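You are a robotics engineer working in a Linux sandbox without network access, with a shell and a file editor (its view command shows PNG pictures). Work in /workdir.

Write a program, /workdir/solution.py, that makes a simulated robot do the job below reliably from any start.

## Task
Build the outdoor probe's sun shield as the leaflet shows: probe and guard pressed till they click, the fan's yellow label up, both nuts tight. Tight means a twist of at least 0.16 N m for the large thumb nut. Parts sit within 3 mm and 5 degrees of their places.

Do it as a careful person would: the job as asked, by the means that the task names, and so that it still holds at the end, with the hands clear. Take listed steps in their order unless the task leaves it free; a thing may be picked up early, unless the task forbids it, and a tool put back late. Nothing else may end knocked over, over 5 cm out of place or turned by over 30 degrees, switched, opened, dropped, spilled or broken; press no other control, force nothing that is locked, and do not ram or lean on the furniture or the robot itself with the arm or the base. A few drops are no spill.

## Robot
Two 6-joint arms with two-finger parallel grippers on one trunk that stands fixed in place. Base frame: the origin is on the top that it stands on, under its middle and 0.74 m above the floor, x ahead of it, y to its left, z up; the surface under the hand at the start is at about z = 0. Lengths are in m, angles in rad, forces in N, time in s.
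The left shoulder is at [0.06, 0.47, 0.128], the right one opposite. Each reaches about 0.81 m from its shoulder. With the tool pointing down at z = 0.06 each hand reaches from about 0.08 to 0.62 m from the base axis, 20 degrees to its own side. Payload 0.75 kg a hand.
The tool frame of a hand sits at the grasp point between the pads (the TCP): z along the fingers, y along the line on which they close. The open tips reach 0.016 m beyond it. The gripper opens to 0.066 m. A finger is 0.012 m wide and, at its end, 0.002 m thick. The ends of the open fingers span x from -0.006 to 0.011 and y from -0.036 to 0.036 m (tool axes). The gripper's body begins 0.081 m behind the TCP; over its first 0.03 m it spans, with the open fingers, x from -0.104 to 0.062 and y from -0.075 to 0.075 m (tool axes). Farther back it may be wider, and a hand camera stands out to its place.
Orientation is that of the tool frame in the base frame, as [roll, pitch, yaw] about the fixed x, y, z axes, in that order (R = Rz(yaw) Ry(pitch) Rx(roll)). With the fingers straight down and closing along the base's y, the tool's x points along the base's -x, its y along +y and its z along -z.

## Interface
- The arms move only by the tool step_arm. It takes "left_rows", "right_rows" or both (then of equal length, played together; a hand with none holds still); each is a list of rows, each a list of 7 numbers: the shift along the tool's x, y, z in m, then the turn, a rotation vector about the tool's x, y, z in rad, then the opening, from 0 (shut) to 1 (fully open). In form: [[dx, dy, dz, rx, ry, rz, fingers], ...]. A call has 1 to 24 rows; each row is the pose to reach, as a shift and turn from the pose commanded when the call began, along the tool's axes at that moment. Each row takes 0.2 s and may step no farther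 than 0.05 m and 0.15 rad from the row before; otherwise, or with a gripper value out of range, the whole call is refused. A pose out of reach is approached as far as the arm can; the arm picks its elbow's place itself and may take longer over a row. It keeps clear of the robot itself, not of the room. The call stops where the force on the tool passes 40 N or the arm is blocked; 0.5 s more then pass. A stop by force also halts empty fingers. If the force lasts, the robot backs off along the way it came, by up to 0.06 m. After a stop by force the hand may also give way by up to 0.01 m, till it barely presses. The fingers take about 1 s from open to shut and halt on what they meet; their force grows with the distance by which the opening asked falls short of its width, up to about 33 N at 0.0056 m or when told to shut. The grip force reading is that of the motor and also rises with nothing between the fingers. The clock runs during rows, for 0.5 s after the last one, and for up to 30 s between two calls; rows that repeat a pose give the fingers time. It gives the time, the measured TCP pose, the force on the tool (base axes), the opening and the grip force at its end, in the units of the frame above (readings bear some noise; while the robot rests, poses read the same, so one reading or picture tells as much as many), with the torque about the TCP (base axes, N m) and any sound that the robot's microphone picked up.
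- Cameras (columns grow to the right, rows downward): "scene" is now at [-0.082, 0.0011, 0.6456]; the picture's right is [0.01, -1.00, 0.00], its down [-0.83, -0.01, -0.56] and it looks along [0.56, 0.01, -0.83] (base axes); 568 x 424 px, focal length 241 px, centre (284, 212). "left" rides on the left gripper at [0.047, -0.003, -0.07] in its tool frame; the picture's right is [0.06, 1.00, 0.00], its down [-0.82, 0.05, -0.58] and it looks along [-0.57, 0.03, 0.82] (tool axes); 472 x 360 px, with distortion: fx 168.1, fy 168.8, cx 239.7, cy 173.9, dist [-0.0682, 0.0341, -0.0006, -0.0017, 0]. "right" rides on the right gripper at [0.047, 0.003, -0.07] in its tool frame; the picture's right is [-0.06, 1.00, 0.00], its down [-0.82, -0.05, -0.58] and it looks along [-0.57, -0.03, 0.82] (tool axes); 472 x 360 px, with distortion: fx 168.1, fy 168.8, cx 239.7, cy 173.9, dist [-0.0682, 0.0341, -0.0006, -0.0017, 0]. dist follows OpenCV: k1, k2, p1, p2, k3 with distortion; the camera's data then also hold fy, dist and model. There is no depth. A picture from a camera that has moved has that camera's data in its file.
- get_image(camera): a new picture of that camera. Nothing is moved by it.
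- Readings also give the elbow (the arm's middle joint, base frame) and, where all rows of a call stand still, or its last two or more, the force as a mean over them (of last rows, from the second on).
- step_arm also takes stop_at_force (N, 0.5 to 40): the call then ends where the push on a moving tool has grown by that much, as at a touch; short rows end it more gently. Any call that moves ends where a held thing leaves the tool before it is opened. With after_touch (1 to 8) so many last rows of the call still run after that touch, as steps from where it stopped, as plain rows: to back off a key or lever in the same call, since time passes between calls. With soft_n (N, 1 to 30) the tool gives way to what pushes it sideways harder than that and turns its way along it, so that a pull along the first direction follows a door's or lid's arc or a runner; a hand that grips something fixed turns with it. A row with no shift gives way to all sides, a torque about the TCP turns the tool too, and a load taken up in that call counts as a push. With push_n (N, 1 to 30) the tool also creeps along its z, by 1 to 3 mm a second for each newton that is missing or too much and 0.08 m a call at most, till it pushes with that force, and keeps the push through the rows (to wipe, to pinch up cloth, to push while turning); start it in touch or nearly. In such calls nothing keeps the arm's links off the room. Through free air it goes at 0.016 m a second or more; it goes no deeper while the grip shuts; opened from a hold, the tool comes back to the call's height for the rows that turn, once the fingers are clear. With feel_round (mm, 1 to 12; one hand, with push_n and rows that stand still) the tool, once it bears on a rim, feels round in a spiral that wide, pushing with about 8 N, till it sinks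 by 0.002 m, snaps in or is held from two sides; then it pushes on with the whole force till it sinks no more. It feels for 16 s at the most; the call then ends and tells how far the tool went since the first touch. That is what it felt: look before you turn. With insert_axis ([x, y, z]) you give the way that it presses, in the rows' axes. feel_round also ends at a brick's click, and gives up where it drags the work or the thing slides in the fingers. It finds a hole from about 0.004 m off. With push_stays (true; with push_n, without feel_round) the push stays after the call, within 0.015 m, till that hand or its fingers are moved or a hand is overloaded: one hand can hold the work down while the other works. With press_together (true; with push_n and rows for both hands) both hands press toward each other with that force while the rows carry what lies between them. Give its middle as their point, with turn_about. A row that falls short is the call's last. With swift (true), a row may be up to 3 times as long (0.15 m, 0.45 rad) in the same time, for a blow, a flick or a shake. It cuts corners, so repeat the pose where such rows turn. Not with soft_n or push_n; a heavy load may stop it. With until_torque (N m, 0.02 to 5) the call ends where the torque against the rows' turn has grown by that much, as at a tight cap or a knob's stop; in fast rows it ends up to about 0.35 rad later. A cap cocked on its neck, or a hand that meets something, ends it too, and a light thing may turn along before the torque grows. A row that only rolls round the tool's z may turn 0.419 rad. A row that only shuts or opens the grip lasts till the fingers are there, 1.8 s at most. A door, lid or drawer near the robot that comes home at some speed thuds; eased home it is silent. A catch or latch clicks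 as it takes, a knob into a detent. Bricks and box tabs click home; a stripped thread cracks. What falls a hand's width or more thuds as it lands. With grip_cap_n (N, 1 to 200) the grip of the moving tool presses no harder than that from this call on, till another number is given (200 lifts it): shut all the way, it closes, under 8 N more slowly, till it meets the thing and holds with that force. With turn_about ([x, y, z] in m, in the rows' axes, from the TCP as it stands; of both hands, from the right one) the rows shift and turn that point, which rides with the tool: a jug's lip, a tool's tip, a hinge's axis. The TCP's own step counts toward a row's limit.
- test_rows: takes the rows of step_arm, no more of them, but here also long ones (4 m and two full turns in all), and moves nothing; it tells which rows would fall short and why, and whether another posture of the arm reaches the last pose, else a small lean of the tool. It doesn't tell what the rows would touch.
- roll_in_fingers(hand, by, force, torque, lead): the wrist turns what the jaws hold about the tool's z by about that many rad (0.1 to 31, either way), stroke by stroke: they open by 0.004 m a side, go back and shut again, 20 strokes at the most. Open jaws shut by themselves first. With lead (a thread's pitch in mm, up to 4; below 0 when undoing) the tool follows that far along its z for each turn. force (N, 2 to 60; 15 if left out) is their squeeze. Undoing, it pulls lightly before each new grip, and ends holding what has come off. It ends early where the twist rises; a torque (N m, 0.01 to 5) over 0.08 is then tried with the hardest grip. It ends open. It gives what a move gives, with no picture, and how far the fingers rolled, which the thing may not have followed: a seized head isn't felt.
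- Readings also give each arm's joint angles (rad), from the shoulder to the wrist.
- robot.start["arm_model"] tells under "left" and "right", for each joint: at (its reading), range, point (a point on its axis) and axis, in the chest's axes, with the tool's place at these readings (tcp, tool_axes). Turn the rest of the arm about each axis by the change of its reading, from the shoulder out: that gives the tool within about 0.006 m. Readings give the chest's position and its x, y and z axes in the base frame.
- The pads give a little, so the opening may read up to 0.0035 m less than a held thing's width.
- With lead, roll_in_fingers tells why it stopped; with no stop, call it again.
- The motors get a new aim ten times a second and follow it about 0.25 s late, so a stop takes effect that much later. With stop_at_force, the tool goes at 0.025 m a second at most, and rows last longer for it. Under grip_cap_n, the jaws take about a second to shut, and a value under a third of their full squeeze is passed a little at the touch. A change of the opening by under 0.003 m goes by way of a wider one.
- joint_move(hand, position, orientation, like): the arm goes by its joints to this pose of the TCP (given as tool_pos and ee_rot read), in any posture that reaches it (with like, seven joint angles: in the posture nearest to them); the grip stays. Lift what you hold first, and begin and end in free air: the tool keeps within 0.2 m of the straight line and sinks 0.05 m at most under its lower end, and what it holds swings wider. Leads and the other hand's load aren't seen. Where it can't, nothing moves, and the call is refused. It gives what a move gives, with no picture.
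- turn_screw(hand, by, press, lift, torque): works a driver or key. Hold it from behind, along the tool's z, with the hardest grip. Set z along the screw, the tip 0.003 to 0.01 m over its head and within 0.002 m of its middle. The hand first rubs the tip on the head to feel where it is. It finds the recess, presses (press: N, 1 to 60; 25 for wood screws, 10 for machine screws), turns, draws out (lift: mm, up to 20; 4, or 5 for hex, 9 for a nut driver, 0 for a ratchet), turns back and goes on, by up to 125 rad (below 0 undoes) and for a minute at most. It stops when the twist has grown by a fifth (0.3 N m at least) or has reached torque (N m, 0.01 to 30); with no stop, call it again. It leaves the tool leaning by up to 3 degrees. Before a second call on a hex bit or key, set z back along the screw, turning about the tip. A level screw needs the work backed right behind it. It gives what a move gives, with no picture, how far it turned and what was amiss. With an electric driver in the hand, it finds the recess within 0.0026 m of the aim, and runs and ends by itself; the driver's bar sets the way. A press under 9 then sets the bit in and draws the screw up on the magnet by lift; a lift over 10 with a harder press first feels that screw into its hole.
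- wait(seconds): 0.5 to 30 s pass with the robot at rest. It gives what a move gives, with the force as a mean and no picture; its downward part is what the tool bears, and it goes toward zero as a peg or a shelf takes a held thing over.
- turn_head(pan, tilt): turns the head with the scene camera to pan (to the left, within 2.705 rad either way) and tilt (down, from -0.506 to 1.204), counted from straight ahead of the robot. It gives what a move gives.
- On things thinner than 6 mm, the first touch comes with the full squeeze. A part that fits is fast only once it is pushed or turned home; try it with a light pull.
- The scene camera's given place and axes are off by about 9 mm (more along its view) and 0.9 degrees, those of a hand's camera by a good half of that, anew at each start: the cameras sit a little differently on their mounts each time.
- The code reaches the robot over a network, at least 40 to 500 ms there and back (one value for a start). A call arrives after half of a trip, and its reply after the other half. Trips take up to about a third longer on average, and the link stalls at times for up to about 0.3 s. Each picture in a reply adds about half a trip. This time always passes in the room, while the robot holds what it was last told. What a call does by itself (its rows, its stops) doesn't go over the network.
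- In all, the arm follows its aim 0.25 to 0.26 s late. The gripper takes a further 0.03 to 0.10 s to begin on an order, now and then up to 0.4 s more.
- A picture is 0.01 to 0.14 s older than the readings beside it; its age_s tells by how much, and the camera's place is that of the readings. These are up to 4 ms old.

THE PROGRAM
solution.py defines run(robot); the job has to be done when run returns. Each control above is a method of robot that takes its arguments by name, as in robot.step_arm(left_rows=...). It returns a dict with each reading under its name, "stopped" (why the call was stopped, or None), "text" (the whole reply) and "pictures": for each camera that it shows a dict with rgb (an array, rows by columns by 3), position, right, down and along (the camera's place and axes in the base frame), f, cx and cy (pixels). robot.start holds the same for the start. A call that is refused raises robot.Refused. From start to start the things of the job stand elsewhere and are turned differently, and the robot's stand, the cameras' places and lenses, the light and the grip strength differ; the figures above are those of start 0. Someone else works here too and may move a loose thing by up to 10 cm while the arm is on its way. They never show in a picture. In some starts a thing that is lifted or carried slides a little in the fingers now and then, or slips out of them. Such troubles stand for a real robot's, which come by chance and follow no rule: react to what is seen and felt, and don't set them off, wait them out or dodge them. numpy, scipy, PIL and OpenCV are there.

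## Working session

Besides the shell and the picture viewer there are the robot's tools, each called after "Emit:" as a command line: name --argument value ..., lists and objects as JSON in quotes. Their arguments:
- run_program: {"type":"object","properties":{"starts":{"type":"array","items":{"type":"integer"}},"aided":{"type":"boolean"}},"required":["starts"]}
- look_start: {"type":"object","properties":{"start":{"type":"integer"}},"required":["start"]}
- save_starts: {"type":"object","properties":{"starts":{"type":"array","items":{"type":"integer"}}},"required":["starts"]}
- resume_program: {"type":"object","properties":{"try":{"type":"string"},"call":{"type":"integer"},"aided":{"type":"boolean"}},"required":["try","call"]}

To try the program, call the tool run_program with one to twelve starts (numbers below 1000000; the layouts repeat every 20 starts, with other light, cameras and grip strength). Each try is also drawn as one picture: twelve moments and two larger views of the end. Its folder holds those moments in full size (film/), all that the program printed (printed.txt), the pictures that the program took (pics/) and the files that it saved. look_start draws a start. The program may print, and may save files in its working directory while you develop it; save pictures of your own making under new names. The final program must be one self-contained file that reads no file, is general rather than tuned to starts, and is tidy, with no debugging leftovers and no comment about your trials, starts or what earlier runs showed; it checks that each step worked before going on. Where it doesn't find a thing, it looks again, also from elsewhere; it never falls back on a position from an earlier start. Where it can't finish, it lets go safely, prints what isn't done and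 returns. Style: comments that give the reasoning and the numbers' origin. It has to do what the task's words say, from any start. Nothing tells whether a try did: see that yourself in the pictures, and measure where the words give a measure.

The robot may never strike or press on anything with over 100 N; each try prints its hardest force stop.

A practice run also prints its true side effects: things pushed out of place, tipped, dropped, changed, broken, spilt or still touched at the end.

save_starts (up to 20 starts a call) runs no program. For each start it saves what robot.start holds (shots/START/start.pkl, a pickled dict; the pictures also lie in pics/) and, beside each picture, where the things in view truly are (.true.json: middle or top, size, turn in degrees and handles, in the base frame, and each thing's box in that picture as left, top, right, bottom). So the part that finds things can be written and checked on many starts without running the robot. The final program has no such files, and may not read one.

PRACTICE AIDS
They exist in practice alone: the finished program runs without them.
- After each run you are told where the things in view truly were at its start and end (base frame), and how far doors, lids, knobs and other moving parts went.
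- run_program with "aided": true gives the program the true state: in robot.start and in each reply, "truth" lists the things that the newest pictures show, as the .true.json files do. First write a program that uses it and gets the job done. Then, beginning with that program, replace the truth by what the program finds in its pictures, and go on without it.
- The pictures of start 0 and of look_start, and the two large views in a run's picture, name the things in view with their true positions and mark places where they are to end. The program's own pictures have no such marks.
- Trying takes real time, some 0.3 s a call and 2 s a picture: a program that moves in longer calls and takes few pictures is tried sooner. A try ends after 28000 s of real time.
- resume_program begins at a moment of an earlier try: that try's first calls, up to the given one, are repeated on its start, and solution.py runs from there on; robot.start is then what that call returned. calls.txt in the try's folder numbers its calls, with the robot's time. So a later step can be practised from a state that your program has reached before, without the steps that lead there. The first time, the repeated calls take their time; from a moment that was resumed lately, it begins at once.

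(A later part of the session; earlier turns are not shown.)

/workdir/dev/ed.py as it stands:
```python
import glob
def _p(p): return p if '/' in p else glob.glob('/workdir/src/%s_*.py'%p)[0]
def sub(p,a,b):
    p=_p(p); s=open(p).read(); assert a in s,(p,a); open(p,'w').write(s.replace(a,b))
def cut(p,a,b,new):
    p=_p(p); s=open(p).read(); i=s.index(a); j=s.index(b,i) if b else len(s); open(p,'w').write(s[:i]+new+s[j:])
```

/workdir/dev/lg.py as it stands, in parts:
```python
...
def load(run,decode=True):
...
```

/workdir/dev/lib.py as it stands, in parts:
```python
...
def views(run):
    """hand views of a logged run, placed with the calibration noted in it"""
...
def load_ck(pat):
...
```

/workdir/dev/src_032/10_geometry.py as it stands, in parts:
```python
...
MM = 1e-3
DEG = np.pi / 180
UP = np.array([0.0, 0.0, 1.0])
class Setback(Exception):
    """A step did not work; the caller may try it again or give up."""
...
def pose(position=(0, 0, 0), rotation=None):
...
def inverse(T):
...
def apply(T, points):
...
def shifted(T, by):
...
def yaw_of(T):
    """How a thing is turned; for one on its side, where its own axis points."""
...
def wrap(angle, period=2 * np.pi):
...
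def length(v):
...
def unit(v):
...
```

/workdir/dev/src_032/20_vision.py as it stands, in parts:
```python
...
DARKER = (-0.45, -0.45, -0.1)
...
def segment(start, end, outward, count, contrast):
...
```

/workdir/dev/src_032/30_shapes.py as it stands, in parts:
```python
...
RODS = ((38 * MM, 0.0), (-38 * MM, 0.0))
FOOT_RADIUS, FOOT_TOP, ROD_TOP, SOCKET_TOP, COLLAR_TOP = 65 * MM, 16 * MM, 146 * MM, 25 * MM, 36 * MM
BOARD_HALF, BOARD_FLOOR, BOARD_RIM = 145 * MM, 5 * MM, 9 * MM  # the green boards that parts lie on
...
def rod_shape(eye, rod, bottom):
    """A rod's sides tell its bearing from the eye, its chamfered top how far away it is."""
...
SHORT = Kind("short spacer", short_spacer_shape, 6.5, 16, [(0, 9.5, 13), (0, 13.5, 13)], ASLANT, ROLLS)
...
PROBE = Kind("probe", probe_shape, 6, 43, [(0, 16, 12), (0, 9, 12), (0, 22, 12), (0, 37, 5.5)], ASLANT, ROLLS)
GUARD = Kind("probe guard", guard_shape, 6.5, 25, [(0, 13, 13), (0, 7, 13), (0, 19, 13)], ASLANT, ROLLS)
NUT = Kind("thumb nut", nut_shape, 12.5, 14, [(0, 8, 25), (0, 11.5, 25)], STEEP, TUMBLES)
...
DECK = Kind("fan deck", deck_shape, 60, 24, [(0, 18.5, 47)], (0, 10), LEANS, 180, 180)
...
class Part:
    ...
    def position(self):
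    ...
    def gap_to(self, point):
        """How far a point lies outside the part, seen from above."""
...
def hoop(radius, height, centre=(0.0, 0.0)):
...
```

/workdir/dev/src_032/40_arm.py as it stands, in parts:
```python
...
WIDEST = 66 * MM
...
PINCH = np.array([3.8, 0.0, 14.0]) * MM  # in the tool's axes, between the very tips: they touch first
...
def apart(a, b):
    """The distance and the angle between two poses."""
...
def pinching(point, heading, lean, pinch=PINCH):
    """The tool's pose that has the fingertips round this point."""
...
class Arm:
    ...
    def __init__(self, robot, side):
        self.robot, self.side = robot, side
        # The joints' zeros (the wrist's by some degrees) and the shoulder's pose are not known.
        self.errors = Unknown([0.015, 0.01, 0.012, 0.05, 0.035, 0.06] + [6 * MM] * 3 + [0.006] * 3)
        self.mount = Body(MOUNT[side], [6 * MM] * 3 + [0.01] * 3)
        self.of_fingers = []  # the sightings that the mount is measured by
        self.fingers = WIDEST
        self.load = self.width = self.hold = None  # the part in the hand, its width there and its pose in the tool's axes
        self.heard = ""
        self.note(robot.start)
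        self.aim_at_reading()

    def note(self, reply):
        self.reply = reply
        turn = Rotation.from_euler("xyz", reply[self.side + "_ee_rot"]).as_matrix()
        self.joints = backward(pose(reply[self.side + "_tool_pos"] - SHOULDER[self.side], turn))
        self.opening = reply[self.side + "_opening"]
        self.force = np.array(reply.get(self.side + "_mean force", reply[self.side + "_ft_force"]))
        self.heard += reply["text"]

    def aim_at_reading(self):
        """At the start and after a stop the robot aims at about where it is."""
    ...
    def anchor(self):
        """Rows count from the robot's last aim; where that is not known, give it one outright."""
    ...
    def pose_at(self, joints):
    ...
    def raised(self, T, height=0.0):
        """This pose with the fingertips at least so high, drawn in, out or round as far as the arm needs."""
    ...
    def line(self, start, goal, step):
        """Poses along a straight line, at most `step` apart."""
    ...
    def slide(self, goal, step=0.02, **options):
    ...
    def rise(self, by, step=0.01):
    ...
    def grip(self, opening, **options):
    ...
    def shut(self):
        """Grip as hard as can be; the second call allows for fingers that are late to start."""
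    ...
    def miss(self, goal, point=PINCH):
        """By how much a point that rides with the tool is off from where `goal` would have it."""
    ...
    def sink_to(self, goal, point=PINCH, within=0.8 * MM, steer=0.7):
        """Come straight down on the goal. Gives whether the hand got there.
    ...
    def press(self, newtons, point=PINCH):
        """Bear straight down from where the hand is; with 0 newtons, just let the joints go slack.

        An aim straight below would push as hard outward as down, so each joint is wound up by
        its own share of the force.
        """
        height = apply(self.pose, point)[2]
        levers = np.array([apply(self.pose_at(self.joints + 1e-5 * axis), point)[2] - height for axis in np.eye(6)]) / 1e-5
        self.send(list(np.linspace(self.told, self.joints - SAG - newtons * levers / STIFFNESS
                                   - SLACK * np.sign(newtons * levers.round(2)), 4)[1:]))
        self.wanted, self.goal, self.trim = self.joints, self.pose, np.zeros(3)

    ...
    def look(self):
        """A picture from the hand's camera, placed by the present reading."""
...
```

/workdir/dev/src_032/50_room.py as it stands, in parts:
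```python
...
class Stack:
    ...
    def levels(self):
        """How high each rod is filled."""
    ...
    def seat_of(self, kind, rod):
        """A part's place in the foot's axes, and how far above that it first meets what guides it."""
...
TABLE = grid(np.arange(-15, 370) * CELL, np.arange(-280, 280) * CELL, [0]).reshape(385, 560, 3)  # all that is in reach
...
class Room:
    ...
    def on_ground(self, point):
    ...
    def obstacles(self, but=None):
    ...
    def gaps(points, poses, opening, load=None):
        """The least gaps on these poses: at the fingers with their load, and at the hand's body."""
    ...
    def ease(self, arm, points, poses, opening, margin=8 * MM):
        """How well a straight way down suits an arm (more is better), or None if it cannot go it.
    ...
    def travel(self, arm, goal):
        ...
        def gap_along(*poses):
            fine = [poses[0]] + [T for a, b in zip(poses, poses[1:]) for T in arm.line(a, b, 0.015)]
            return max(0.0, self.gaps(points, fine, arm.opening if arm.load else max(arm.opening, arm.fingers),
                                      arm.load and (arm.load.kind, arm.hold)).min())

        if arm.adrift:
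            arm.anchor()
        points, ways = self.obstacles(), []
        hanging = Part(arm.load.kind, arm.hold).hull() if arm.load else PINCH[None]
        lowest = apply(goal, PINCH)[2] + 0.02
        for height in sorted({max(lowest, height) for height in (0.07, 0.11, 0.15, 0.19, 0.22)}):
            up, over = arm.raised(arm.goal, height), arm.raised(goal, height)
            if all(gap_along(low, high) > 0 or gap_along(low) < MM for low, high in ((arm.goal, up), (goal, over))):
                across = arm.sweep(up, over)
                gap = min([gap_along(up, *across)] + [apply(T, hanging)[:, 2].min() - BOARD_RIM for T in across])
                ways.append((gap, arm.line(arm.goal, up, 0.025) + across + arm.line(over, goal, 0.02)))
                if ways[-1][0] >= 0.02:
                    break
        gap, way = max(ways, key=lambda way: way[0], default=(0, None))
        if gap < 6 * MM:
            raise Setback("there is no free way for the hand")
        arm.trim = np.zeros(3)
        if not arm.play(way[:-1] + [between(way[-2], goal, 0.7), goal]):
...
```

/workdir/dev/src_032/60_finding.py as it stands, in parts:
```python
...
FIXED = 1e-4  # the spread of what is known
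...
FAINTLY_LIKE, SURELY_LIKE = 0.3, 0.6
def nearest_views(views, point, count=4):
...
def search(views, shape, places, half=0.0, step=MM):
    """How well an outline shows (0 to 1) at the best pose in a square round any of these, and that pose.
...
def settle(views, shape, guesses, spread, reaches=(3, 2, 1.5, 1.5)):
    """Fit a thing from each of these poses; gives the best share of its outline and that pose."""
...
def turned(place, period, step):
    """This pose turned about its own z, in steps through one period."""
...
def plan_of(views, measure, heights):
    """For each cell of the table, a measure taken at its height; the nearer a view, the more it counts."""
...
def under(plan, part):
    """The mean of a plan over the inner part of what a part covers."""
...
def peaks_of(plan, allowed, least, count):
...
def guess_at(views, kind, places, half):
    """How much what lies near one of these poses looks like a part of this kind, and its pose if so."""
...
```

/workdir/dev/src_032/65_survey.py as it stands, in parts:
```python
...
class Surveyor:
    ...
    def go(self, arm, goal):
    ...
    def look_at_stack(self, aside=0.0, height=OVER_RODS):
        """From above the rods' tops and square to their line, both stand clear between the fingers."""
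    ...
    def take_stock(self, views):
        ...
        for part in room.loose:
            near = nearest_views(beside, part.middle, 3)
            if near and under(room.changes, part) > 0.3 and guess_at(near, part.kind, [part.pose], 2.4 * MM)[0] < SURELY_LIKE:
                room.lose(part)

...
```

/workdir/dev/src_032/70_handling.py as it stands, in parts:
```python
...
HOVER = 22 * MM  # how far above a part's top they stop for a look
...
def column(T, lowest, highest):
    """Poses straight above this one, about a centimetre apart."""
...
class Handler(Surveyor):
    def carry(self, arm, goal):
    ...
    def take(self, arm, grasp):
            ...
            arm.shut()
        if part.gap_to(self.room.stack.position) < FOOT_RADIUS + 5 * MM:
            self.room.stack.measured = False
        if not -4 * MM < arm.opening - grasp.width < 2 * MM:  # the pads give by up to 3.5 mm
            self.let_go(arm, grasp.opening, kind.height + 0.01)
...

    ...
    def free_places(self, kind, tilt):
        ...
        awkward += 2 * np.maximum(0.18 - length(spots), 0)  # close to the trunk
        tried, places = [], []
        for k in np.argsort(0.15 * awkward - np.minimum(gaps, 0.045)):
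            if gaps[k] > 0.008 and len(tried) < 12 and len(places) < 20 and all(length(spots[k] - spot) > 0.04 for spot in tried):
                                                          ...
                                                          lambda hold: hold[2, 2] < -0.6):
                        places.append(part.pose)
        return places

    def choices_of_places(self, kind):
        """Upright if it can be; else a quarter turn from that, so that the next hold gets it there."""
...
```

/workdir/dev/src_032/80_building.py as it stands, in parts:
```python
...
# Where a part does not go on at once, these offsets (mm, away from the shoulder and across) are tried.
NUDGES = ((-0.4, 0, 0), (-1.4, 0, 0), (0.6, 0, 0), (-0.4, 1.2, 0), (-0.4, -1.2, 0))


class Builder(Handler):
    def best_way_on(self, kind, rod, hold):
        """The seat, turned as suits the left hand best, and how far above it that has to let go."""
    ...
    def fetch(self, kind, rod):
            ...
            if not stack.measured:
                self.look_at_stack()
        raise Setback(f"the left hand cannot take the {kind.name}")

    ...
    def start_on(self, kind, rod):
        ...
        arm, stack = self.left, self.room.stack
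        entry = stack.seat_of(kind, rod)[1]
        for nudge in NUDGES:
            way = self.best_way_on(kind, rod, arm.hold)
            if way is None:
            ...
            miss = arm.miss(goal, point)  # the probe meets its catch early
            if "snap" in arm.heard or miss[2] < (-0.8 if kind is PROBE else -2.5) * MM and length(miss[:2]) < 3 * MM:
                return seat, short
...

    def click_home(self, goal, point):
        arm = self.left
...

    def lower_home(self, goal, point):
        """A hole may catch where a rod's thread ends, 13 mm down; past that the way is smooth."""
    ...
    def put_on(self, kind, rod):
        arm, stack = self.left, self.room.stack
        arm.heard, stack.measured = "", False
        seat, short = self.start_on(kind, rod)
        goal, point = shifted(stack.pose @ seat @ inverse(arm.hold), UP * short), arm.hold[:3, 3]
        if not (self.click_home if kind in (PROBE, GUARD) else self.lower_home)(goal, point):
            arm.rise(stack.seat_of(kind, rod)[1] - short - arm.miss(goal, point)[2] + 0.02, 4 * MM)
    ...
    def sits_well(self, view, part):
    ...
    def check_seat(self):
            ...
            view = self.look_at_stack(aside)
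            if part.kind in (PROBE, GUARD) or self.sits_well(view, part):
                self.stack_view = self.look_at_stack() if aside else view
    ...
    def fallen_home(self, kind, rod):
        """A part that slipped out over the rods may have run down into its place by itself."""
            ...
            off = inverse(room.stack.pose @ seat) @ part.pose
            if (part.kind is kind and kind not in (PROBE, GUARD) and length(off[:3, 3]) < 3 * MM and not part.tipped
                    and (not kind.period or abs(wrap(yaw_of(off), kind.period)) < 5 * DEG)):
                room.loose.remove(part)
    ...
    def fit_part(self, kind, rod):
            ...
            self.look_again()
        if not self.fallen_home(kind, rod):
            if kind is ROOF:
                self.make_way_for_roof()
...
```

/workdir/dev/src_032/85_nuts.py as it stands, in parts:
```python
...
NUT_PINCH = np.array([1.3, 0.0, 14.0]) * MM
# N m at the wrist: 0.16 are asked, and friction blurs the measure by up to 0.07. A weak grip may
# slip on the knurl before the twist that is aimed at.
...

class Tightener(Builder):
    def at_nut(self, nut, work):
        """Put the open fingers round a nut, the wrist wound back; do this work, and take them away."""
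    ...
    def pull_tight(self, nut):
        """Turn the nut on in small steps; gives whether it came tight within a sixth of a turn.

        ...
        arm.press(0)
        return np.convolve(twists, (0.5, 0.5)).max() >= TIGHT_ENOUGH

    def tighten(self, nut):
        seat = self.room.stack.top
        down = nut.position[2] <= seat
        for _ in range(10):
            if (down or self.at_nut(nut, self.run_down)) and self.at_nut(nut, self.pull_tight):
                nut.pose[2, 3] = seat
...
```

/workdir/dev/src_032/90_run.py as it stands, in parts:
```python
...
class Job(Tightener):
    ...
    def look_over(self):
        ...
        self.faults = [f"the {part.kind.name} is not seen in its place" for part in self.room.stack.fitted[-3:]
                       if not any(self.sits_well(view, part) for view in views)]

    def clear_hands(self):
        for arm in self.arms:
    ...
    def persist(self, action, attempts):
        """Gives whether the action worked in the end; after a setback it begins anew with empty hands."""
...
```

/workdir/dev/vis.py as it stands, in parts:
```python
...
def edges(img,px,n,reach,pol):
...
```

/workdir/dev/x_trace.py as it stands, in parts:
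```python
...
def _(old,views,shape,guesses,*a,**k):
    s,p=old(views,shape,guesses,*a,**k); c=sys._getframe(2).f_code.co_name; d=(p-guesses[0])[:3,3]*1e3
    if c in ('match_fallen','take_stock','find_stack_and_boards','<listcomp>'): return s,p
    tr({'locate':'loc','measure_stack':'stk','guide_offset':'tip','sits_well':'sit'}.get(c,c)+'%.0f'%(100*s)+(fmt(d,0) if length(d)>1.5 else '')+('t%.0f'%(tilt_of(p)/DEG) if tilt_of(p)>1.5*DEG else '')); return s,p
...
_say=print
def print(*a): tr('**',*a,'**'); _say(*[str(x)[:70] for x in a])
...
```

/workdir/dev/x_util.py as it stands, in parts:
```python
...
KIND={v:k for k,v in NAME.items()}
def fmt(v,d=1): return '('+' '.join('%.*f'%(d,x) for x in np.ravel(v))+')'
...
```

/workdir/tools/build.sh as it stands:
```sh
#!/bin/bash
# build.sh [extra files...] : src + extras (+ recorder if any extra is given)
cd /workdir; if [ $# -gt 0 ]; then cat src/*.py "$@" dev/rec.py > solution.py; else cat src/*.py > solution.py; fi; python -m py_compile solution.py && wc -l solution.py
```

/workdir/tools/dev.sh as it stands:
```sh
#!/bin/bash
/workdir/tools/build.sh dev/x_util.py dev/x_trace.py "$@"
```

```bash
cd /workdir; grep "heard: pop" runs/030_start156/trace.txt | cut -c1-250; cat > /tmp/a.py <<'E'
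exec(open('/workdir/dev/lib.py').read())
L=lg.load('032_start197',False); n=0; last=None
for name,kw,o in L[1:]:
    if name=='note': continue
    n+=1
    if name=='get_image' and 'heard' in o['text']: print('IMG heard',n)
    if 1020<n and name=='get_image':
        s=[(int(t['centre'][0]*1e3),t['foot_top_z'][0],t['yaw']) for t in o['truth'] if t['name']=='large thumb nut']
        if s!=last: print(n,s)
        last=s
    if n in(1095,1140): print(o['left_grip_force'],o['left_opening'])
for r in sorted(glob.glob('runs/032*')):
    L=lg.load(os.path.basename(r),False)
    print(r[-3:],np.median([o['left_grip_force'] for n,k,o in L[-200:] if o.get('left_grip_force',0)>10] or [0]),sum('heard' in o['text'] for n,k,o in L if n in('get_image',)),end=' | ')
E
python /tmp/a.py; echo; grep -h pull_tight runs/032_start18*/trace.txt | sed -E 's/.* (r[-0-9]*)\/[-0-9]* p6/\1:/; s/\/[-0-9]*//g; s/ p0//; s/TRUE.*//; s/ r/ /g' | tr '\n' '|'
```

```text
1 probe gua #70 [R30#70 loc83 v o11.5] down hold100 BLOCK F8(1.3 0.3 0.8) @(180 21 12) [L30#88 loc95 v o12.0] hold96 stk67 tip64 v v v <#108 heard: snap> p6 p0 <#110 heard: pop> |#111 stk89 ok TRUE(-1.0 1.0 0.5)T1
1022 [(434, 0.134, -2.0), (358, 0.14, -127.0)]
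1031 [(429, 0.134, -4.0), (353, 0.139, -96.0)]
1046 [(426, 0.134, -7.0), (350, 0.138, -36.0)]
1058 [(422, 0.134, -9.0), (346, 0.137, -1.0)]
1074 [(419, 0.134, -12.0), (343, 0.135, 70.0)]
1086 [(416, 0.134, -15.0), (341, 0.134, 167.0)]
0.1 0.036
1113 [(416, 0.134, -16.0), (340, 0.134, 116.0)]
1127 [(412, 0.134, -18.0), (337, 0.134, 113.0)]
19.9 0.0241
1157 [(412, 0.134, -18.0), (337, 0.134, 80.0)]
1198 [(411, 0.134, -18.0), (337, 0.134, 80.0)]
1211 [(404, 0.134, -22.0), (331, 0.134, 77.0)]
1241 [(404, 0.134, -22.0), (330, 0.134, 47.0)]
180 30.9 0 | 181 33.0 0 | 182 33.1 0 | 183 33.0 0 | 184 30.0 0 | 185 32.9 0 | 186 33.0 0 | 187 33.0 0 | 195 33.0 0 | 197 20.0 0 | 
r3: 5 4 26 35 34 True |r4: 10 6 39 39 True |r3: 19 7 20 34 35 True |r4: 6 34 35 True|r5: 35 41 True|r4: 7 35 38 True|r6: 40 35 True |r3: 11 8 33 28 36 True |r8: 38 44 True |r0: 11 10 9 11 12 8 14 7 9 13 14 False|r8: 22 41 38 True|r2: 32 31 True|r7: 4 5 29 38 43 True|r7: 6 15 32 37 33 True |r1: 15 17 20 24 20 27 30 29 True |r3: 15 11 21 28 34 34 True |r5: 27 30 37 31 True |r5: 7 28 40 True |r1: 4 31 35 True |r4: 36 39 True |r-1: 35 41 True |r6: 35 38 True |r6: 29 35 36 True |r4: 34 34 True |r0: 19 12 3 15 39 35 True |
```

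```bash
cd /workdir; sed -n 95,100p runs/032_start186/calls.txt | cut -c1-150; cat > dev/x_pop.py <<'E'

def load_job(robot,pat):
    class U(pickle.Unpickler):
        def persistent_load(s,p): return robot if p=='R' else None if p=='V' else KIND[p[1:]] if p[0]=='K' else globals()[p[1:]]
    b=U(open(sorted(glob.glob('/workdir/runs/'+pat))[-1],'rb')).load()[0]
    for a in b.arms: a.note(robot.start); robot.note('cal',side=a.side,errors=a.errors.value,mount=a.mount.change.value)
    return b
def run(robot):
    global JOB
    b=JOB=load_job(robot,'032_start186/ck_*_1.pkl'); a=b.left; a.fingers=.019; a.anchor()
    def state(tag):
        a.look(); T={t['name']:t for t in robot.truth}
        _say(tag,'z%.1f'%(a.pose[2,3]*1e3),fmt(a.force,0),re.findall('heard: .*',a.heard),[(T[k]['foot_top_z'],T[k]['tilt']) for k in ('long probe','sintered probe guard','shield foot') if k in T]); a.heard=''
    state('start'); a.shut(); state('shut')
    for n in (3,6,9,12):
        a.press(n); s='snap' in a.heard; state('p%d'%n)
        if s: break
    for n in (0,-2,-4,-6): a.press(n); state('p%d'%n)
    a.press(0); a.grip(.019); state('open')
E
tools/dev.sh dev/x_pop.py
```

```text
95 209.3 s step_arm
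96 210.9 s step_arm
97 212.1 s step_arm
98 215.0 s step_arm
99 217.8 s step_arm
100 218.0 s get_image
2427 solution.py
```

Emit:
resume_program --try "032_start186" --call 97 --aided true

```text
start 186: the program ran to its end; ended at 234 s after 24 calls; force stops 0; side effects: none; picture: runs/033_start186/film.png
truly, at the start (base frame, m): shield foot middle [0.253, 0.106, 0.073], turned -7.0 degrees; louvre ring middle [0.303, 0.432, 0.012], turned -90.0 degrees; short spacer middle [0.481, -0.303, 0.008], turned 67.0 degrees; short spacer middle [0.546, -0.166, 0.008], turned -69.0 degrees; louvre ring middle [0.302, 0.292, 0.012], turned -90.0 degrees; short spacer middle [0.253, -0.03, 0.013], turned 143.0 degrees; short spacer middle [0.27, -0.194, 0.013], turned 58.0 degrees; louvre ring middle [0.443, 0.431, 0.012], turned -90.0 degrees; short spacer middle [0.43, 0.007, 0.008], turned 172.0 degrees; short spacer middle [0.167, -0.281, 0.008], turned -166.0 degrees; fan deck middle [0.442, 0.291, 0.017], turned -90.0 degrees; small fan middle [0.343, -0.218, 0.015], turned 18.0 degrees; shield roof middle [0.432, -0.083, 0.019], turned -90.0 degrees; long spacer middle [0.45, 0.045, 0.019], turned -3.0 degrees; long spacer middle [0.385, -0.279, 0.024], turned -93.0 degrees; long probe middle [0.233, -0.146, 0.027], turned -96.0 degrees
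truly, at the end (base frame, m): shield foot middle [0.253, 0.106, 0.073], turned -7.0 degrees; louvre ring middle [0.303, 0.432, 0.012], turned -90.0 degrees; short spacer middle [0.481, -0.303, 0.008], turned 67.0 degrees; short spacer middle [0.546, -0.166, 0.008], turned -69.0 degrees; louvre ring middle [0.302, 0.292, 0.012], turned -90.0 degrees; short spacer middle [0.253, -0.03, 0.013], turned 143.0 degrees; short spacer middle [0.27, -0.194, 0.013], turned 58.0 degrees; louvre ring middle [0.443, 0.431, 0.012], turned -90.0 degrees; short spacer middle [0.43, 0.007, 0.008], turned 172.0 degrees; short spacer middle [0.167, -0.281, 0.008], turned -166.0 degrees; fan deck middle [0.442, 0.291, 0.017], turned -90.0 degrees; small fan middle [0.343, -0.218, 0.015], turned 18.0 degrees; shield roof middle [0.432, -0.083, 0.019], turned -90.0 degrees; long spacer middle [0.45, 0.045, 0.019], turned -3.0 degrees; long spacer middle [0.385, -0.279, 0.024], turned -93.0 degrees; long probe middle [0.254, 0.105, 0.041], turned -117.0 degrees
start z68.5 (1 -2 -1) ['heard: snaptime_s: 169.5', 'heard: poptime_s: 213.0'] [([0.019, 0.063], 3), ([0.0, 0.146], 0)]
shut z68.8 (-0 -0 -0) ['heard: snaptime_s: 215.7'] [([0.019, 0.063], 3), ([0.0, 0.146], 0)]
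p3 z68.6 (0 0 5) [] [([0.019, 0.063], 3), ([0.0, 0.146], 0)]
p6 z68.3 (1 -1 7) [] [([0.019, 0.063], 3), ([0.0, 0.146], 0)]
p9 z68.0 (1 -3 10) [] [([0.019, 0.063], 3), ([0.0, 0.146], 0)]
p12 z67.9 (1 -1 15) [] [([0.019, 0.063], 3), ([0.0, 0.146], 0)]
p0 z68.1 (1 0 -0) [] [([0.019, 0.063], 4), ([0.0, 0.146], 0)]
p-2 z70.1 (1 -1 -2) ['heard: pop'] [([0.019, 0.063], 3), ([0.0, 0.146], 0)]
p-4 z73.6 (-1 -0 -3) [] [([0.019, 0.063], 2), ([0.0, 0.146], 0)]
p-6 z79.3 (1 1 -3) [] [([0.019, 0.063], 5), ([0.0, 0.146], 0)]
open z80.2 (-1 0 -0) [] [([0.019, 0.063], 6), ([0.0, 0.146], 0)]
real 61 s cpu 1 s
```

```bash
cd /workdir; cat > /tmp/a.py <<'E'
exec(open('/workdir/dev/lib.py').read())
b=load_ck('032_start195/ck_*_9.pkl'); room=b.room; a=b.right
L=lg.load('032_start195',False); o=[o for n,k,o in L if 'right_tool_pos' in o][-1]; a.note(o)
p=min(room.loose,key=lambda p:length(p.position-a.pose[:3,3])); room.loose.remove(p); hold=inverse(a.pose)@p.pose
print(fmt(p.position*1e3),fmt(a.pose[:3,3]*1e3),fmt(a.joints,2),a.pose[:3,:3])
P=room.obstacles()
for h in (.07,.11,.15):
    up=a.raised(a.pose,h); print(h,fmt(up[:3,3]*1e3),apart(up,a.pose)[1])
    print([fmt(room.gaps(P,[T],a.opening,(SHORT,hold))*1e3)+'%.1f'%(room.gaps(P,[T],a.opening)[0]*1e3) for T in [a.pose]+a.line(a.pose,up,.015)])
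F=room.furniture; F=F[(abs(F[:,0]-.306)<.006)&(F[:,1]>-.34)&(F[:,1]<-.2)]; print(F*1e3)
E
python /tmp/a.py | cut -c1-250 | head -40
```

```text
(300.8 -307.6 0.0) (300.6 -306.9 23.9) (0.81 0.26 2.07 -0.29 1.19 2.59) [[  0.0   1.0   0.0]
 [  0.9  -0.0  -0.5]
 [ -0.5   0.0  -0.9]]
0.07 (300.6 -306.9 84.1) 0.0
['(5.9 25.0)6.0', '(5.6 25.0)5.6', '(5.3 25.0)5.3', '(3.8 25.0)3.8', '(3.1 25.0)3.1', '(0.8 25.0)0.8']
0.11 (300.6 -306.9 124.1) 0.0
['(5.9 25.0)6.0', '(4.5 25.0)4.5', '(4.2 25.0)4.2', '(2.3 25.0)2.3', '(1.5 25.0)1.5', '(0.6 25.0)0.6', '(1.9 25.0)9.1', '(14.3 25.0)21.6']
0.15 (300.6 -306.9 164.1) 0.0
['(5.9 25.0)6.0', '(4.6 25.0)4.6', '(4.4 25.0)4.4', '(2.6 25.0)2.6', '(2.0 25.0)2.0', '(-0.2 25.0)-0.2', '(1.9 25.0)7.6', '(12.3 25.0)19.8', '(25.0 25.0)25.0', '(25.0 25.0)25.0', '(25.0 25.0)25.0']
[[304.0 -334.0  11.0]
 [310.0 -334.0  11.0]
 [304.0 -330.0  26.0]
 [310.0 -330.0  26.0]
 [304.0 -326.0  41.0]
 [310.0 -326.0  41.0]
 [306.0 -322.0  56.0]
 [302.0 -320.0  71.0]
 [308.0 -320.0  71.0]
 [306.0 -316.0  86.0]
 [306.0 -336.0  86.0]]
```

```bash
cd /workdir; python - <<'E'
import sys; sys.path.insert(0,'dev'); import lg
for r in ('033_start186','032_start182'):
  for n,k,o in lg.load(r,False):
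    if 'heard' in o.get('text',''): print(n,{a:b for a,b in o.items() if not a.startswith(('left','right','chest','head ','pic','truth','text','arm_m'))})
E
cat > /tmp/e.py <<'E'
exec(open('dev/ed.py').read())
sub('40','''        self.heard = ""
''','''        self.clicks = 0  # how many catches it has heard take ("snap") and not let go again ("pop")
''')
sub('40','''        self.heard += reply["text"]
''','''        heard = reply["text"].partition("heard:")[2].partition("\\n")[0]
        self.clicks += heard.count("snap") - heard.count("pop")
''')
sub('50','''            return max(0.0, self.gaps(points, fine, arm.opening if arm.load else max(arm.opening, arm.fingers),
                                      arm.load and (arm.load.kind, arm.hold)).min())''','''            return self.gaps(points, fine, arm.opening if arm.load else max(arm.opening, arm.fingers),
                             arm.load and (arm.load.kind, arm.hold)).min()''')
sub('50','''            if all(gap_along(low, high) > 0 or gap_along(low) < MM for''','''            # Both ends were chosen with a free way up, give or take 3 mm; but it may bend where the reach ends.
            if all(gap_along(low, high) > -3 * MM or gap_along(low) < MM for''')
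sub('50','''            raise Setback("there is no free way for the hand")''','''            arm.slide(arm.raised(arm.goal, min(apply(arm.goal, PINCH)[2] + 0.03, 0.2)), 5 * MM)  # back the way it came
            raise Setback("there is no free way for the hand")''')
sub('80','''class Builder(Handler):
''','''CLICKING = (PROBE, GUARD)


class Builder(Handler):
    def latched(self, kind):
        """Whether such a part has clicked home, and no catch has been heard to let go since."""
        return kind in CLICKING and self.left.clicks + self.right.clicks > CLICKING.index(kind)

''')
sub('80','''(-0.4, -1.2, 0))


CLICKING''','''(-0.4, -1.2, 0))
CLICKING''')
sub('80','''if "snap" in arm.heard or miss''','''if self.latched(kind) or miss''')
cut('80','''    def click_home(''','''    def lower_home''','''    def press_till_click(self, kind, point):
        for newtons in (6, 9, 12, 16, 20, 25):
            if not self.latched(kind):
                self.left.press(newtons, point)
        clicked = self.latched(kind)
        self.left.press(0)
        return clicked

    def click_home(self, goal, point):
        arm = self.left
        if not self.latched(arm.load.kind):
            arm.sink_to(shifted(goal, 3 * MM * UP), point, 1.5 * MM, steer=0)
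        return self.press_till_click(arm.load.kind, point)

    def press_guard_again(self):
        """A pull of 2 N undoes the guard's catch, as the opening fingers may; shut fingertips cannot pull."""
        arm, room, points = self.left, self.room, self.room.obstacles()
        top, tips = apply(room.stack.pose @ room.stack.seat_of(GUARD, 0)[0], UP * GUARD.height), PINCH + UP * 2 * MM
        goals = [pinching(top, heading, lean, tips) for heading in np.arange(0, 360, 15) * DEG for lean in (0, 10 * DEG)]
        goal = max(goals, key=lambda goal: room.ease(arm, points, column(goal, 6 * MM, HOVER), 0.0) or -1)
        arm.fingers = 0.0
        self.go(arm, arm.raised(shifted(goal, UP * HOVER)))
        arm.sink_to(goal, tips)
        self.press_till_click(GUARD, tips)
        arm.rise(HOVER, 4 * MM)
        if not self.latched(GUARD):
            room.stack.measured = False
            raise Setback("the guard does not click home again")

''')
sub('80','''        arm.heard, stack.measured = "", False
''','''        stack.measured = False
''')
sub('80','if kind in (PROBE, GUARD) else','if kind in CLICKING else')
sub('80','part.kind in (PROBE, GUARD) or','part.kind in CLICKING or')
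sub('80','''            if (part.kind is kind and kind not in (PROBE, GUARD) and length(off[:3, 3]) < 3 * MM and not part.tipped
                    and (not kind.period or abs(wrap(yaw_of(off), kind.period)) < 5 * DEG)):''','''            home = (length(off[:3, 3]) < 3 * MM and not part.tipped
                    and (not kind.period or abs(wrap(yaw_of(off), kind.period)) < 5 * DEG))
            if part.kind is kind and (self.latched(kind) if kind in CLICKING else home):''')
sub('80','''        if not self.fallen_home(kind, rod):
''','''        fitted = [part.kind for part in room.stack.fitted]
        if GUARD in fitted and DECK not in fitted and not self.latched(GUARD):
            self.press_guard_again()
        if not self.fallen_home(kind, rod):
''')
sub('90','''                       if not any(self.sits_well(view, part) for view in views)]
''','''                       if not any(self.sits_well(view, part) for view in views)]
        self.faults += ["the guard has come loose under the deck"] * (not self.latched(GUARD))
''')
sub('85','''gives whether it came tight within a sixth of a turn.''','''gives the twist that it took within a sixth of a turn.''')
sub('85','''.max() >= TIGHT_ENOUGH''','''.max()''')
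cut('85','''        for _ in range(10):
            if (down''',None,'''        for _ in range(12):
            twist = (down or self.at_nut(nut, self.run_down)) and self.at_nut(nut, self.pull_tight)
            if twist >= max(TIGHT_ENOUGH, TIGHT - 0.02 * (1 + slips)):
                nut.pose[2, 3] = seat
                return
            down = twist > SEATED
            slips += down
        raise Setback("a thumb nut does not come tight")
''')
sub('85','''        down = nut.position[2] <= seat
''','''        down, slips = nut.position[2] <= seat, 0
''')
cut('85','''# N m at the wrist:''','''class Tightener''','''# N m at the wrist: 0.16 are asked, and friction blurs the measure by some 0.05. A weak grip slips
# on the knurl before the twist that is aimed at; the more often it has, the less is asked of it.
SEATED, TIGHT_ENOUGH, TIGHT = 0.14, 0.22, 0.28


''')
sub('85','twist = (down or','taken = (down or'); sub('85','if twist >= max','if taken >= max'); sub('85','down = twist > SEATED','down = taken > SEATED')
sub('dev/x_trace.py',"'find_stack_and_boards',","'find_stack_and_boards','find_discs',")
E
python /tmp/e.py; cat > dev/x_pop.py <<'E'

def load_job(robot,pat):
    class U(pickle.Unpickler):
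        def persistent_load(s,p): return robot if p=='R' else None if p=='V' else KIND[p[1:]] if p[0]=='K' else globals()[p[1:]]
    b=U(open(sorted(glob.glob('/workdir/runs/'+pat))[-1],'rb')).load()[0]
    for a in b.arms: a.clicks=getattr(a,'clicks',0); a.note(robot.start); a.aim_at_reading(); robot.note('cal',side=a.side,errors=a.errors.value,mount=a.mount.change.value)
    return b
def run(robot):
    global JOB
    b=JOB=load_job(robot,'032_start186/ck_*_2.pkl'); a=b.left; a.clicks=1
    b.persist(b.next_step,2); _say(a.clicks)
E
tools/dev.sh dev/x_pop.py; ls runs/032_start186/ck_*_2.pkl
```

```text
start {'stopped': None, 'time_s': 212.1, 'heard': 'pop'}
step_arm {'stopped': None, 'time_s': 214.5, 'heard': 'snap'}
step_arm {'stopped': None, 'time_s': 226.9, 'heard': 'pop'}
step_arm {'stopped': None, 'time_s': 157.9, 'heard': 'snap'}
step_arm {'stopped': None, 'time_s': 207.2, 'heard': 'snap'}
2453 solution.py
runs/032_start186/ck_219.7_0.2526_101_2.pkl
```

Emit:
resume_program --try "032_start186" --call 101 --aided true

```text
start 186: the program ran to its end; ended at 283 s after 34 calls; force stops 0; side effects: none; picture: runs/034_start186/film.png
truly, at the start (base frame, m): shield foot middle [0.253, 0.106, 0.073], turned -7.0 degrees; louvre ring middle [0.303, 0.432, 0.012], turned -90.0 degrees; short spacer middle [0.481, -0.303, 0.008], turned 67.0 degrees; short spacer middle [0.546, -0.166, 0.008], turned -69.0 degrees; louvre ring middle [0.302, 0.292, 0.012], turned -90.0 degrees; short spacer middle [0.253, -0.03, 0.013], turned 143.0 degrees; short spacer middle [0.27, -0.194, 0.013], turned 58.0 degrees; louvre ring middle [0.443, 0.431, 0.012], turned -90.0 degrees; short spacer middle [0.43, 0.007, 0.008], turned 172.0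 degrees; short spacer middle [0.167, -0.281, 0.008], turned -166.0 degrees; fan deck middle [0.442, 0.291, 0.017], turned -90.0 degrees; small fan middle [0.343, -0.218, 0.015], turned 18.0 degrees; shield roof middle [0.432, -0.083, 0.019], turned -90.0 degrees; long spacer middle [0.45, 0.045, 0.019], turned -3.0 degrees; long spacer middle [0.385, -0.279, 0.024], turned -93.0 degrees; long probe middle [0.233, -0.146, 0.027], turned -96.0 degrees
truly, at the end (base frame, m): shield foot middle [0.253, 0.106, 0.073], turned -7.0 degrees; louvre ring middle [0.254, 0.106, 0.032], turned -7.0 degrees; short spacer middle [0.481, -0.303, 0.008], turned 67.0 degrees; louvre ring middle [0.302, 0.292, 0.012], turned -90.0 degrees; short spacer middle [0.253, -0.03, 0.013], turned 143.0 degrees; short spacer middle [0.27, -0.194, 0.013], turned 58.0 degrees; louvre ring middle [0.443, 0.431, 0.012], turned -90.0 degrees; short spacer middle [0.43, 0.007, 0.008], turned 172.0 degrees; short spacer middle [0.167, -0.281, 0.008], turned -166.0 degrees; fan deck middle [0.442, 0.291, 0.017], turned -90.0 degrees; small fan middle [0.343, -0.218, 0.015], turned 18.0 degrees; shield roof middle [0.432, -0.083, 0.019], turned -90.0 degrees; long spacer middle [0.45, 0.045, 0.019], turned -3.0 degrees; long spacer middle [0.385, -0.279, 0.024], turned -93.0 degrees; long probe middle [0.253, 0.107, 0.041], turned -118.0 degrees; sintered probe guard middle [0.253, 0.107, 0.057], turned -20.0 degrees
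2
real 104 s cpu 2 s
```

```bash
cd /workdir; cat runs/034*/trace.txt; echo; python dev/tr.py 034_start186 1 14 | cut -c1-140
```

```text
2 louvre ri #1 anc1 <#6 heard: snap> BLOCK F11(1.5 0.3 1.1) p0 [L0#10 loc94 loc92 v o32.4] hold89 v v v v |#32 stk79 sit98 ok TRUE(1.0 0.0 0.6)T0y0 ** real 104 s cpu 2 s **
1 wait [0.5]
2 222 l 0 (249.6 122.8 176.9) h-96 l12 o65.9 F (-2 2 -2) Tz0.00 
3 226 l 14 (248.9 106.6 95.8) h-75 l0 o0.0 F (1 -0 2) Tz0.00 
4 227 l 4 (248.1 107.4 79.0) h-75 l0 o0.0 F (1 -2 2) Tz0.02 
5 229 l 4 (247.8 108.0 73.6) h-75 l0 o0.0 F (1 -1 2) Tz-0.04 
6 230 l 3 (249.0 106.3 72.7) h-75 l1 o0.0 F (-0 0 6) Tz0.01 heard: snap
7 232 l 2 (249.0 106.2 72.6) h-75 l1 o0.0 F (-0 0 7) Tz0.02 
8 233 l 2 (249.3 106.0 72.1) h-75 l1 o0.0 F (0 -0 11) Tz0.02 
9 234 l 4 (249.2 106.1 72.3) h-75 l1 o0.0 F (-0 1 2) Tz-0.01 
10 236 l 7 (249.1 106.7 91.9) h-75 l1 o0.0 F (1 -1 -3) Tz0.04 
11 242 l 24 (339.9 432.8 63.3) h-90 l0 o65.9 F (0 1 3) Tz0.03 
12 244 l 3 (341.7 432.9 42.7) h-90 l0 o65.9 F (1 0 1) Tz-0.03 
   note take None
13 get_image ['left']
14 246 l 4 (338.7 431.7 21.0) h-90 l0 o45.9 F (-0 0 1) Tz0.03 
```

```bash
cd /workdir; cat > /tmp/e.py <<'E'
exec(open('dev/ed.py').read())
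sub('40','''reply["text"].partition("heard:")[2].partition("\\n")[0]''','''reply.get("heard") or ""''')
sub('80','''        goal = max(goals, key=lambda goal: room.ease(arm, points, column(goal, 6 * MM, HOVER), 0.0) or -1)
        arm.fingers = 0.0
''','''        eases = [room.ease(arm, points, column(goal, 6 * MM, HOVER), 0.0) or 0 for goal in goals]
        if max(eases) <= 0:
            return
        goal, arm.fingers = goals[np.argmax(eases)], 0.0
''')
sub('80','''        if not self.latched(GUARD):
            room.stack.measured = False
            raise Setback("the guard does not click home again")
''','''        self.look_at_stack()
''')
sub('90','"the guard has come loose under the deck"','"the guard has not stayed clicked home"')
E
python /tmp/e.py; awk 'length>122{print FILENAME":"FNR":"$0}' src/*.py | sed 's/src\///; s/_[a-z]*.py//'; awk 'length>120' src/*.py | wc -l
```

```text
30:81:            edges.append(segment(centre - along, centre + along, unit(front + back), int(length(along) / (2 * MM)), DARKER))
40:237:        levers = np.array([apply(self.pose_at(self.joints + 1e-5 * axis), point)[2] - height for axis in np.eye(6)]) / 1e-5
40:276:                                    lambda: inverse(self.mount.pose), [self.mount.change], masked=False) for view in views]
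50:53:        foot = [hoop(FOOT_RADIUS, 4 * MM), hoop(FOOT_RADIUS, FOOT_TOP), hoop(45 * MM, FOOT_TOP), hoop(10.5 * MM, SOCKET_TOP)]
50:102:TRUNK = np.vstack([hoop(np.interp(height, (0.05, 0.13), (0.052, 0.028)), height) for height in np.arange(0.005, 0.4, 0.015)])
50:135:        return np.max([BOARD_HALF - abs(apply(inverse(board), points)[..., :2]).max(-1) for board in self.boards], 0, initial=-1)
60:48:    seeing = [view for view in views if apply(inverse(view.place()), point)[2] > 0.04 and view.shows(view.project(point), 12)]
60:122:                     + [TABLE[abs(away - height / 4.3) < CELL / 2][::3] + UP * height for height in np.linspace(0.011, 0.086, 6)]
60:205:                guesses.append((*guess_at(near, kind, turned(place, kind.period, 15 * DEG), max(5 * MM, 0.6 * kind.radius)),
60:209:        if score > FAINTLY_LIKE and kind in missing and all(part.gap_to(place[:3, 3]) > kind.radius / 2 for part in parts):
65:124:        off_robot = (length(TABLE) > 0.056) & ((TABLE[..., 0] > 0.23) | (abs(TABLE[..., 1]) < 0.36))  # its bases are black
65:126:        uncovered = np.all([length((TABLE - thing.position)[..., :2]) > FOOT_RADIUS for thing in room.loose + [room.stack]], 0)
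65:190:        room.changes = np.where(length(TABLE - stack.position) < FOOT_RADIUS, plan_of(views[-1:], newness, stack.top + 7 * MM),
65:194:            if near and under(room.changes, part) > 0.3 and guess_at(near, part.kind, [part.pose], 2.4 * MM)[0] < SURELY_LIKE:
65:219:            spots = [part.middle] + peaks_of(new * plan_of(views, oddness, room.ground(TABLE) + 7 * MM), allowed, 0.1, 25 if scene else 8)
70:117:        kind, spread = part.kind, [3 * MM, 3 * MM, 0.4 * MM, FIXED, FIXED, 0.1 if part.kind.period or part.tipped else FIXED]
70:120:            share, place = settle([view], kind.shape, [place, search([view], kind.shape, turned(place, np.pi, DEG))[1]], spread)
70:134:                if room.gaps(points, column(goal, 0, 0.1), WIDEST).min() > 0.015 and room.forearm_clear(arm, points, goal):
70:175:            sighting = Sighting(view, kind.shape, lambda: inverse(arm.mount.pose) @ plumb @ swing.pose @ hold, [swing.change])
70:206:            if gaps[k] > 0.008 and len(tried) < 12 and len(places) < 20 and all(length(spots[k] - spot) > 0.04 for spot in tried):
70:208:                for ground in turned(room.on_ground(spots[k]), 2 * np.pi if tilt else kind.square_on, (30 if tilt else 15) * DEG):
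80:36:        parts = [part for part in parts if part.gap_to(stack.position) < FOOT_RADIUS] or parts  # one in the way goes first
80:66:            share, place = settle([view], lambda eye: rod_shape(eye, RODS[rod], max(stack.levels[rod] + 2 * MM, ROD_TOP - 0.021)),
80:80:            self.carry(arm, arm.raised(shifted(stack.pose @ seat @ inverse(arm.hold), UP * (entry + HOVER + (kind is NUT) * 0.018))))
36
```

```bash
cd /workdir; cat > /tmp/e.py <<'E'
exec(open('dev/ed.py').read())
sub('30','''            edges.append(segment(centre - along, centre + along, unit(front + back), int(length(along) / (2 * MM)), DARKER))''','''            count = int(length(along) / (2 * MM))
            edges.append(segment(centre - along, centre + along, unit(front + back), count, DARKER))''')
sub('40','''        height = apply(self.pose, point)[2]
        levers = np.array([apply(self.pose_at(self.joints + 1e-5 * axis), point)[2] - height for axis in np.eye(6)]) / 1e-5''','''        levers = np.array([-self.miss(self.pose_at(self.joints + 1e-5 * axis), point)[2] / 1e-5 for axis in np.eye(6)])''')
sub('40','''masked=False) for view in views]''','''masked=False)
                           for view in views]''')
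sub('50','''        foot = [hoop(FOOT_RADIUS, 4 * MM), hoop(FOOT_RADIUS, FOOT_TOP), hoop(45 * MM, FOOT_TOP), hoop(10.5 * MM, SOCKET_TOP)]''','''        foot = [hoop(FOOT_RADIUS, 4 * MM), hoop(FOOT_RADIUS, FOOT_TOP), hoop(45 * MM, FOOT_TOP),
                hoop(10.5 * MM, SOCKET_TOP)]''')
sub('50','''(0.052, 0.028)), height) for''','''(0.052, 0.028)), height)
                   for''')
sub('50','''        return np.max([BOARD_HALF - abs(apply(inverse(board), points)[..., :2]).max(-1) for board in self.boards], 0, initial=-1)''','''        depths = [BOARD_HALF - abs(apply(inverse(board), points)[..., :2]).max(-1) for board in self.boards]
        return np.max(depths, 0, initial=-1)''')
sub('60','''    seeing = [view for view in views if apply''','''    seeing = [view for view in views
              if apply''')
sub('60','''[::3] + UP * height for height''','''[::3] + UP * height
                        for height''')
sub('60','''                guesses.append((*guess_at(near, kind, turned(place, kind.period, 15 * DEG), max(5 * MM, 0.6 * kind.radius)),
                                kind))''','''                turns = turned(place, kind.period, 15 * DEG)
                guesses.append((*guess_at(near, kind, turns, max(5 * MM, 0.6 * kind.radius)), kind))''')
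sub('60','''        if score > FAINTLY_LIKE and kind in missing and all(part.gap_to(place[:3, 3]) > kind.radius / 2 for part in parts):''','''        vacant = all(part.gap_to(place[:3, 3]) > kind.radius / 2 for part in parts)
        if score > FAINTLY_LIKE and kind in missing and vacant:''')
sub('65','''        off_robot = (length(TABLE) > 0.056) & ((TABLE[..., 0] > 0.23) | (abs(TABLE[..., 1]) < 0.36))  # its bases are black''','''        # The trunk and the arms' black bases would pass for parts.
        off_robot = (length(TABLE) > 0.056) & ((TABLE[..., 0] > 0.23) | (abs(TABLE[..., 1]) < 0.36))''')
sub('65','''> FOOT_RADIUS for thing in''','''> FOOT_RADIUS
                            for thing in''')
sub('65','''< FOOT_RADIUS, plan_of(views[-1:]''','''< FOOT_RADIUS,
                                plan_of(views[-1:]''')
sub('65','''            near = nearest_views(beside, part.middle, 3)
            if near and under(room.changes, part) > 0.3 and guess_at''','''            near, changed = nearest_views(beside, part.middle, 3), under(room.changes, part) > 0.3
            if near and changed and guess_at''')
sub('65','''            spots = [part.middle] + peaks_of(new * plan_of(views, oddness, room.ground(TABLE) + 7 * MM), allowed, 0.1, 25 if scene else 8)''','''            odd = plan_of(views, oddness, room.ground(TABLE) + 7 * MM)
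            spots = [part.middle] + peaks_of(new * odd, allowed, 0.1, 25 if scene else 8)''')
sub('70','''        kind, spread = part.kind, [3 * MM, 3 * MM, 0.4 * MM, FIXED, FIXED, 0.1 if part.kind.period or part.tipped else FIXED]''','''        kind = part.kind
        spread = [3 * MM, 3 * MM, 0.4 * MM, FIXED, FIXED, 0.1 if kind.period or part.tipped else FIXED]''')
sub('70','''            share, place = settle([view], kind.shape, [place, search([view], kind.shape, turned(place, np.pi, DEG))[1]], spread)''','''            best_turn = search([view], kind.shape, turned(place, np.pi, DEG))[1]
            share, place = settle([view], kind.shape, [place, best_turn], spread)''')
sub('70','''                if room.gaps(points, column(goal, 0, 0.1), WIDEST).min() > 0.015 and room''','''                gap = room.gaps(points, column(goal, 0, 0.1), WIDEST).min()
                if gap > 0.015 and room''')
sub('70','''@ swing.pose @ hold, [swing.change])''','''@ swing.pose @ hold,
                                [swing.change])''')
sub('70','''            if gaps[k] > 0.008 and len(tried) < 12 and len(places) < 20 and all(length(spots[k] - spot) > 0.04 for spot in tried):
                tried.append(spots[k])
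                for ground in turned(room.on_ground(spots[k]), 2 * np.pi if tilt else kind.square_on, (30 if tilt else 15) * DEG):''','''            if gaps[k] > 0.008 and all(length(spots[k] - spot) > 0.04 for spot in tried):
                tried.append(spots[k])
                for ground in turned(room.on_ground(spots[k]), period, step):''')
sub('70','''                        places.append(part.pose)
''','''                        places.append(part.pose)
            if len(tried) >= 12 or len(places) >= 20:
                break
''')
sub('70','''        tried, places = [], []
''','''        period, step = (2 * np.pi, 30 * DEG) if tilt else (kind.square_on, 15 * DEG)
        tried, places = [], []
''')
sub('80','''        parts = [part for part in parts if part.gap_to(stack.position) < FOOT_RADIUS] or parts  # one in the way goes first''','''        in_the_way = [part for part in parts if part.gap_to(stack.position) < FOOT_RADIUS]
        parts = in_the_way or parts''')
sub('80','''            share, place = settle([view], lambda eye: rod_shape(eye, RODS[rod], max(stack.levels[rod] + 2 * MM, ROD_TOP - 0.021)),
                              [stack.pose], [MM,''','''            bottom = max(stack.levels[rod] + 2 * MM, ROD_TOP - 0.021)
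            share, place = settle([view], lambda eye: rod_shape(eye, RODS[rod], bottom), [stack.pose],
                                  [MM,''')
sub('80','''            self.carry(arm, arm.raised(shifted(stack.pose @ seat @ inverse(arm.hold), UP * (entry + HOVER + (kind is NUT) * 0.018))))''','''            self.carry(arm, arm.raised(shifted(stack.pose @ seat @ inverse(arm.hold), UP * hover)))''')
sub('80','''        entry = stack.seat_of(kind, rod)[1]
''','''        entry = stack.seat_of(kind, rod)[1]
        hover = entry + HOVER + (kind is NUT) * 0.018  # from lower down a nut would hide the rod's top
''')
E
python /tmp/e.py; awk 'length>120{print FILENAME":"FNR":"$0}' src/*.py | sed 's/src\///; s/_[a-z]*.py//'
```

```text
30:223:            hoops = [(60, 3), (60, 6.5), (49, 14), (37, 14), (25, 14)] + {DECK: [(28, 24)], ROOF: [(9, 28)]}.get(kind, [])
40:42:        boxes += [((back, inner, low), (front, half + thick, high)), ((back, -half - thick, low), (front, -inner, high))]
40:62:        self.load = self.width = self.hold = None  # the part in the hand, its width there and its pose in the tool's axes
50:182:        gaps = self.gaps(points, poses + [shifted(poses[-1], UP * rise) for rise in np.arange(0.02, 0.13, 0.02)], opening)
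50:206:            if all(gap_along(low, high) > -3 * MM or gap_along(low) < MM for low, high in ((arm.goal, up), (goal, over))):
60:222:    views = [view.without(part.hull() for part in parts) for view in views]  # their holes would pass for a long spacer's
60:246:    return [[turn @ kind.resting(tilt) for turn in turned(ground, 2 * np.pi if np.sin(tilt) > 0.1 else kind.period, step)]
65:58:                if len(own) == len(LOOKOUTS[arm.side]) - 2 and not self.first_views:  # the fingers show against the room
65:212:        known = [room.stack.body()] + [other.hull() for other in room.loose if (other.kind in PLATES) == (kind in PLATES)]
70:197:        arm.play(arm.line(arm.goal, clear, 4 * MM) + arm.line(clear, arm.raised(shifted(arm.goal, toward * away)), 0.015))
80:63:                               [shifted(stack.pose, UP * SOCKET_TOP)], [0.4 * MM, 0.4 * MM, 0.3 * MM, 0.05, 0.05, FIXED],
80:119:        goals = [pinching(top, heading, lean, tips) for heading in np.arange(0, 360, 15) * DEG for lean in (0, 10 * DEG)]
```

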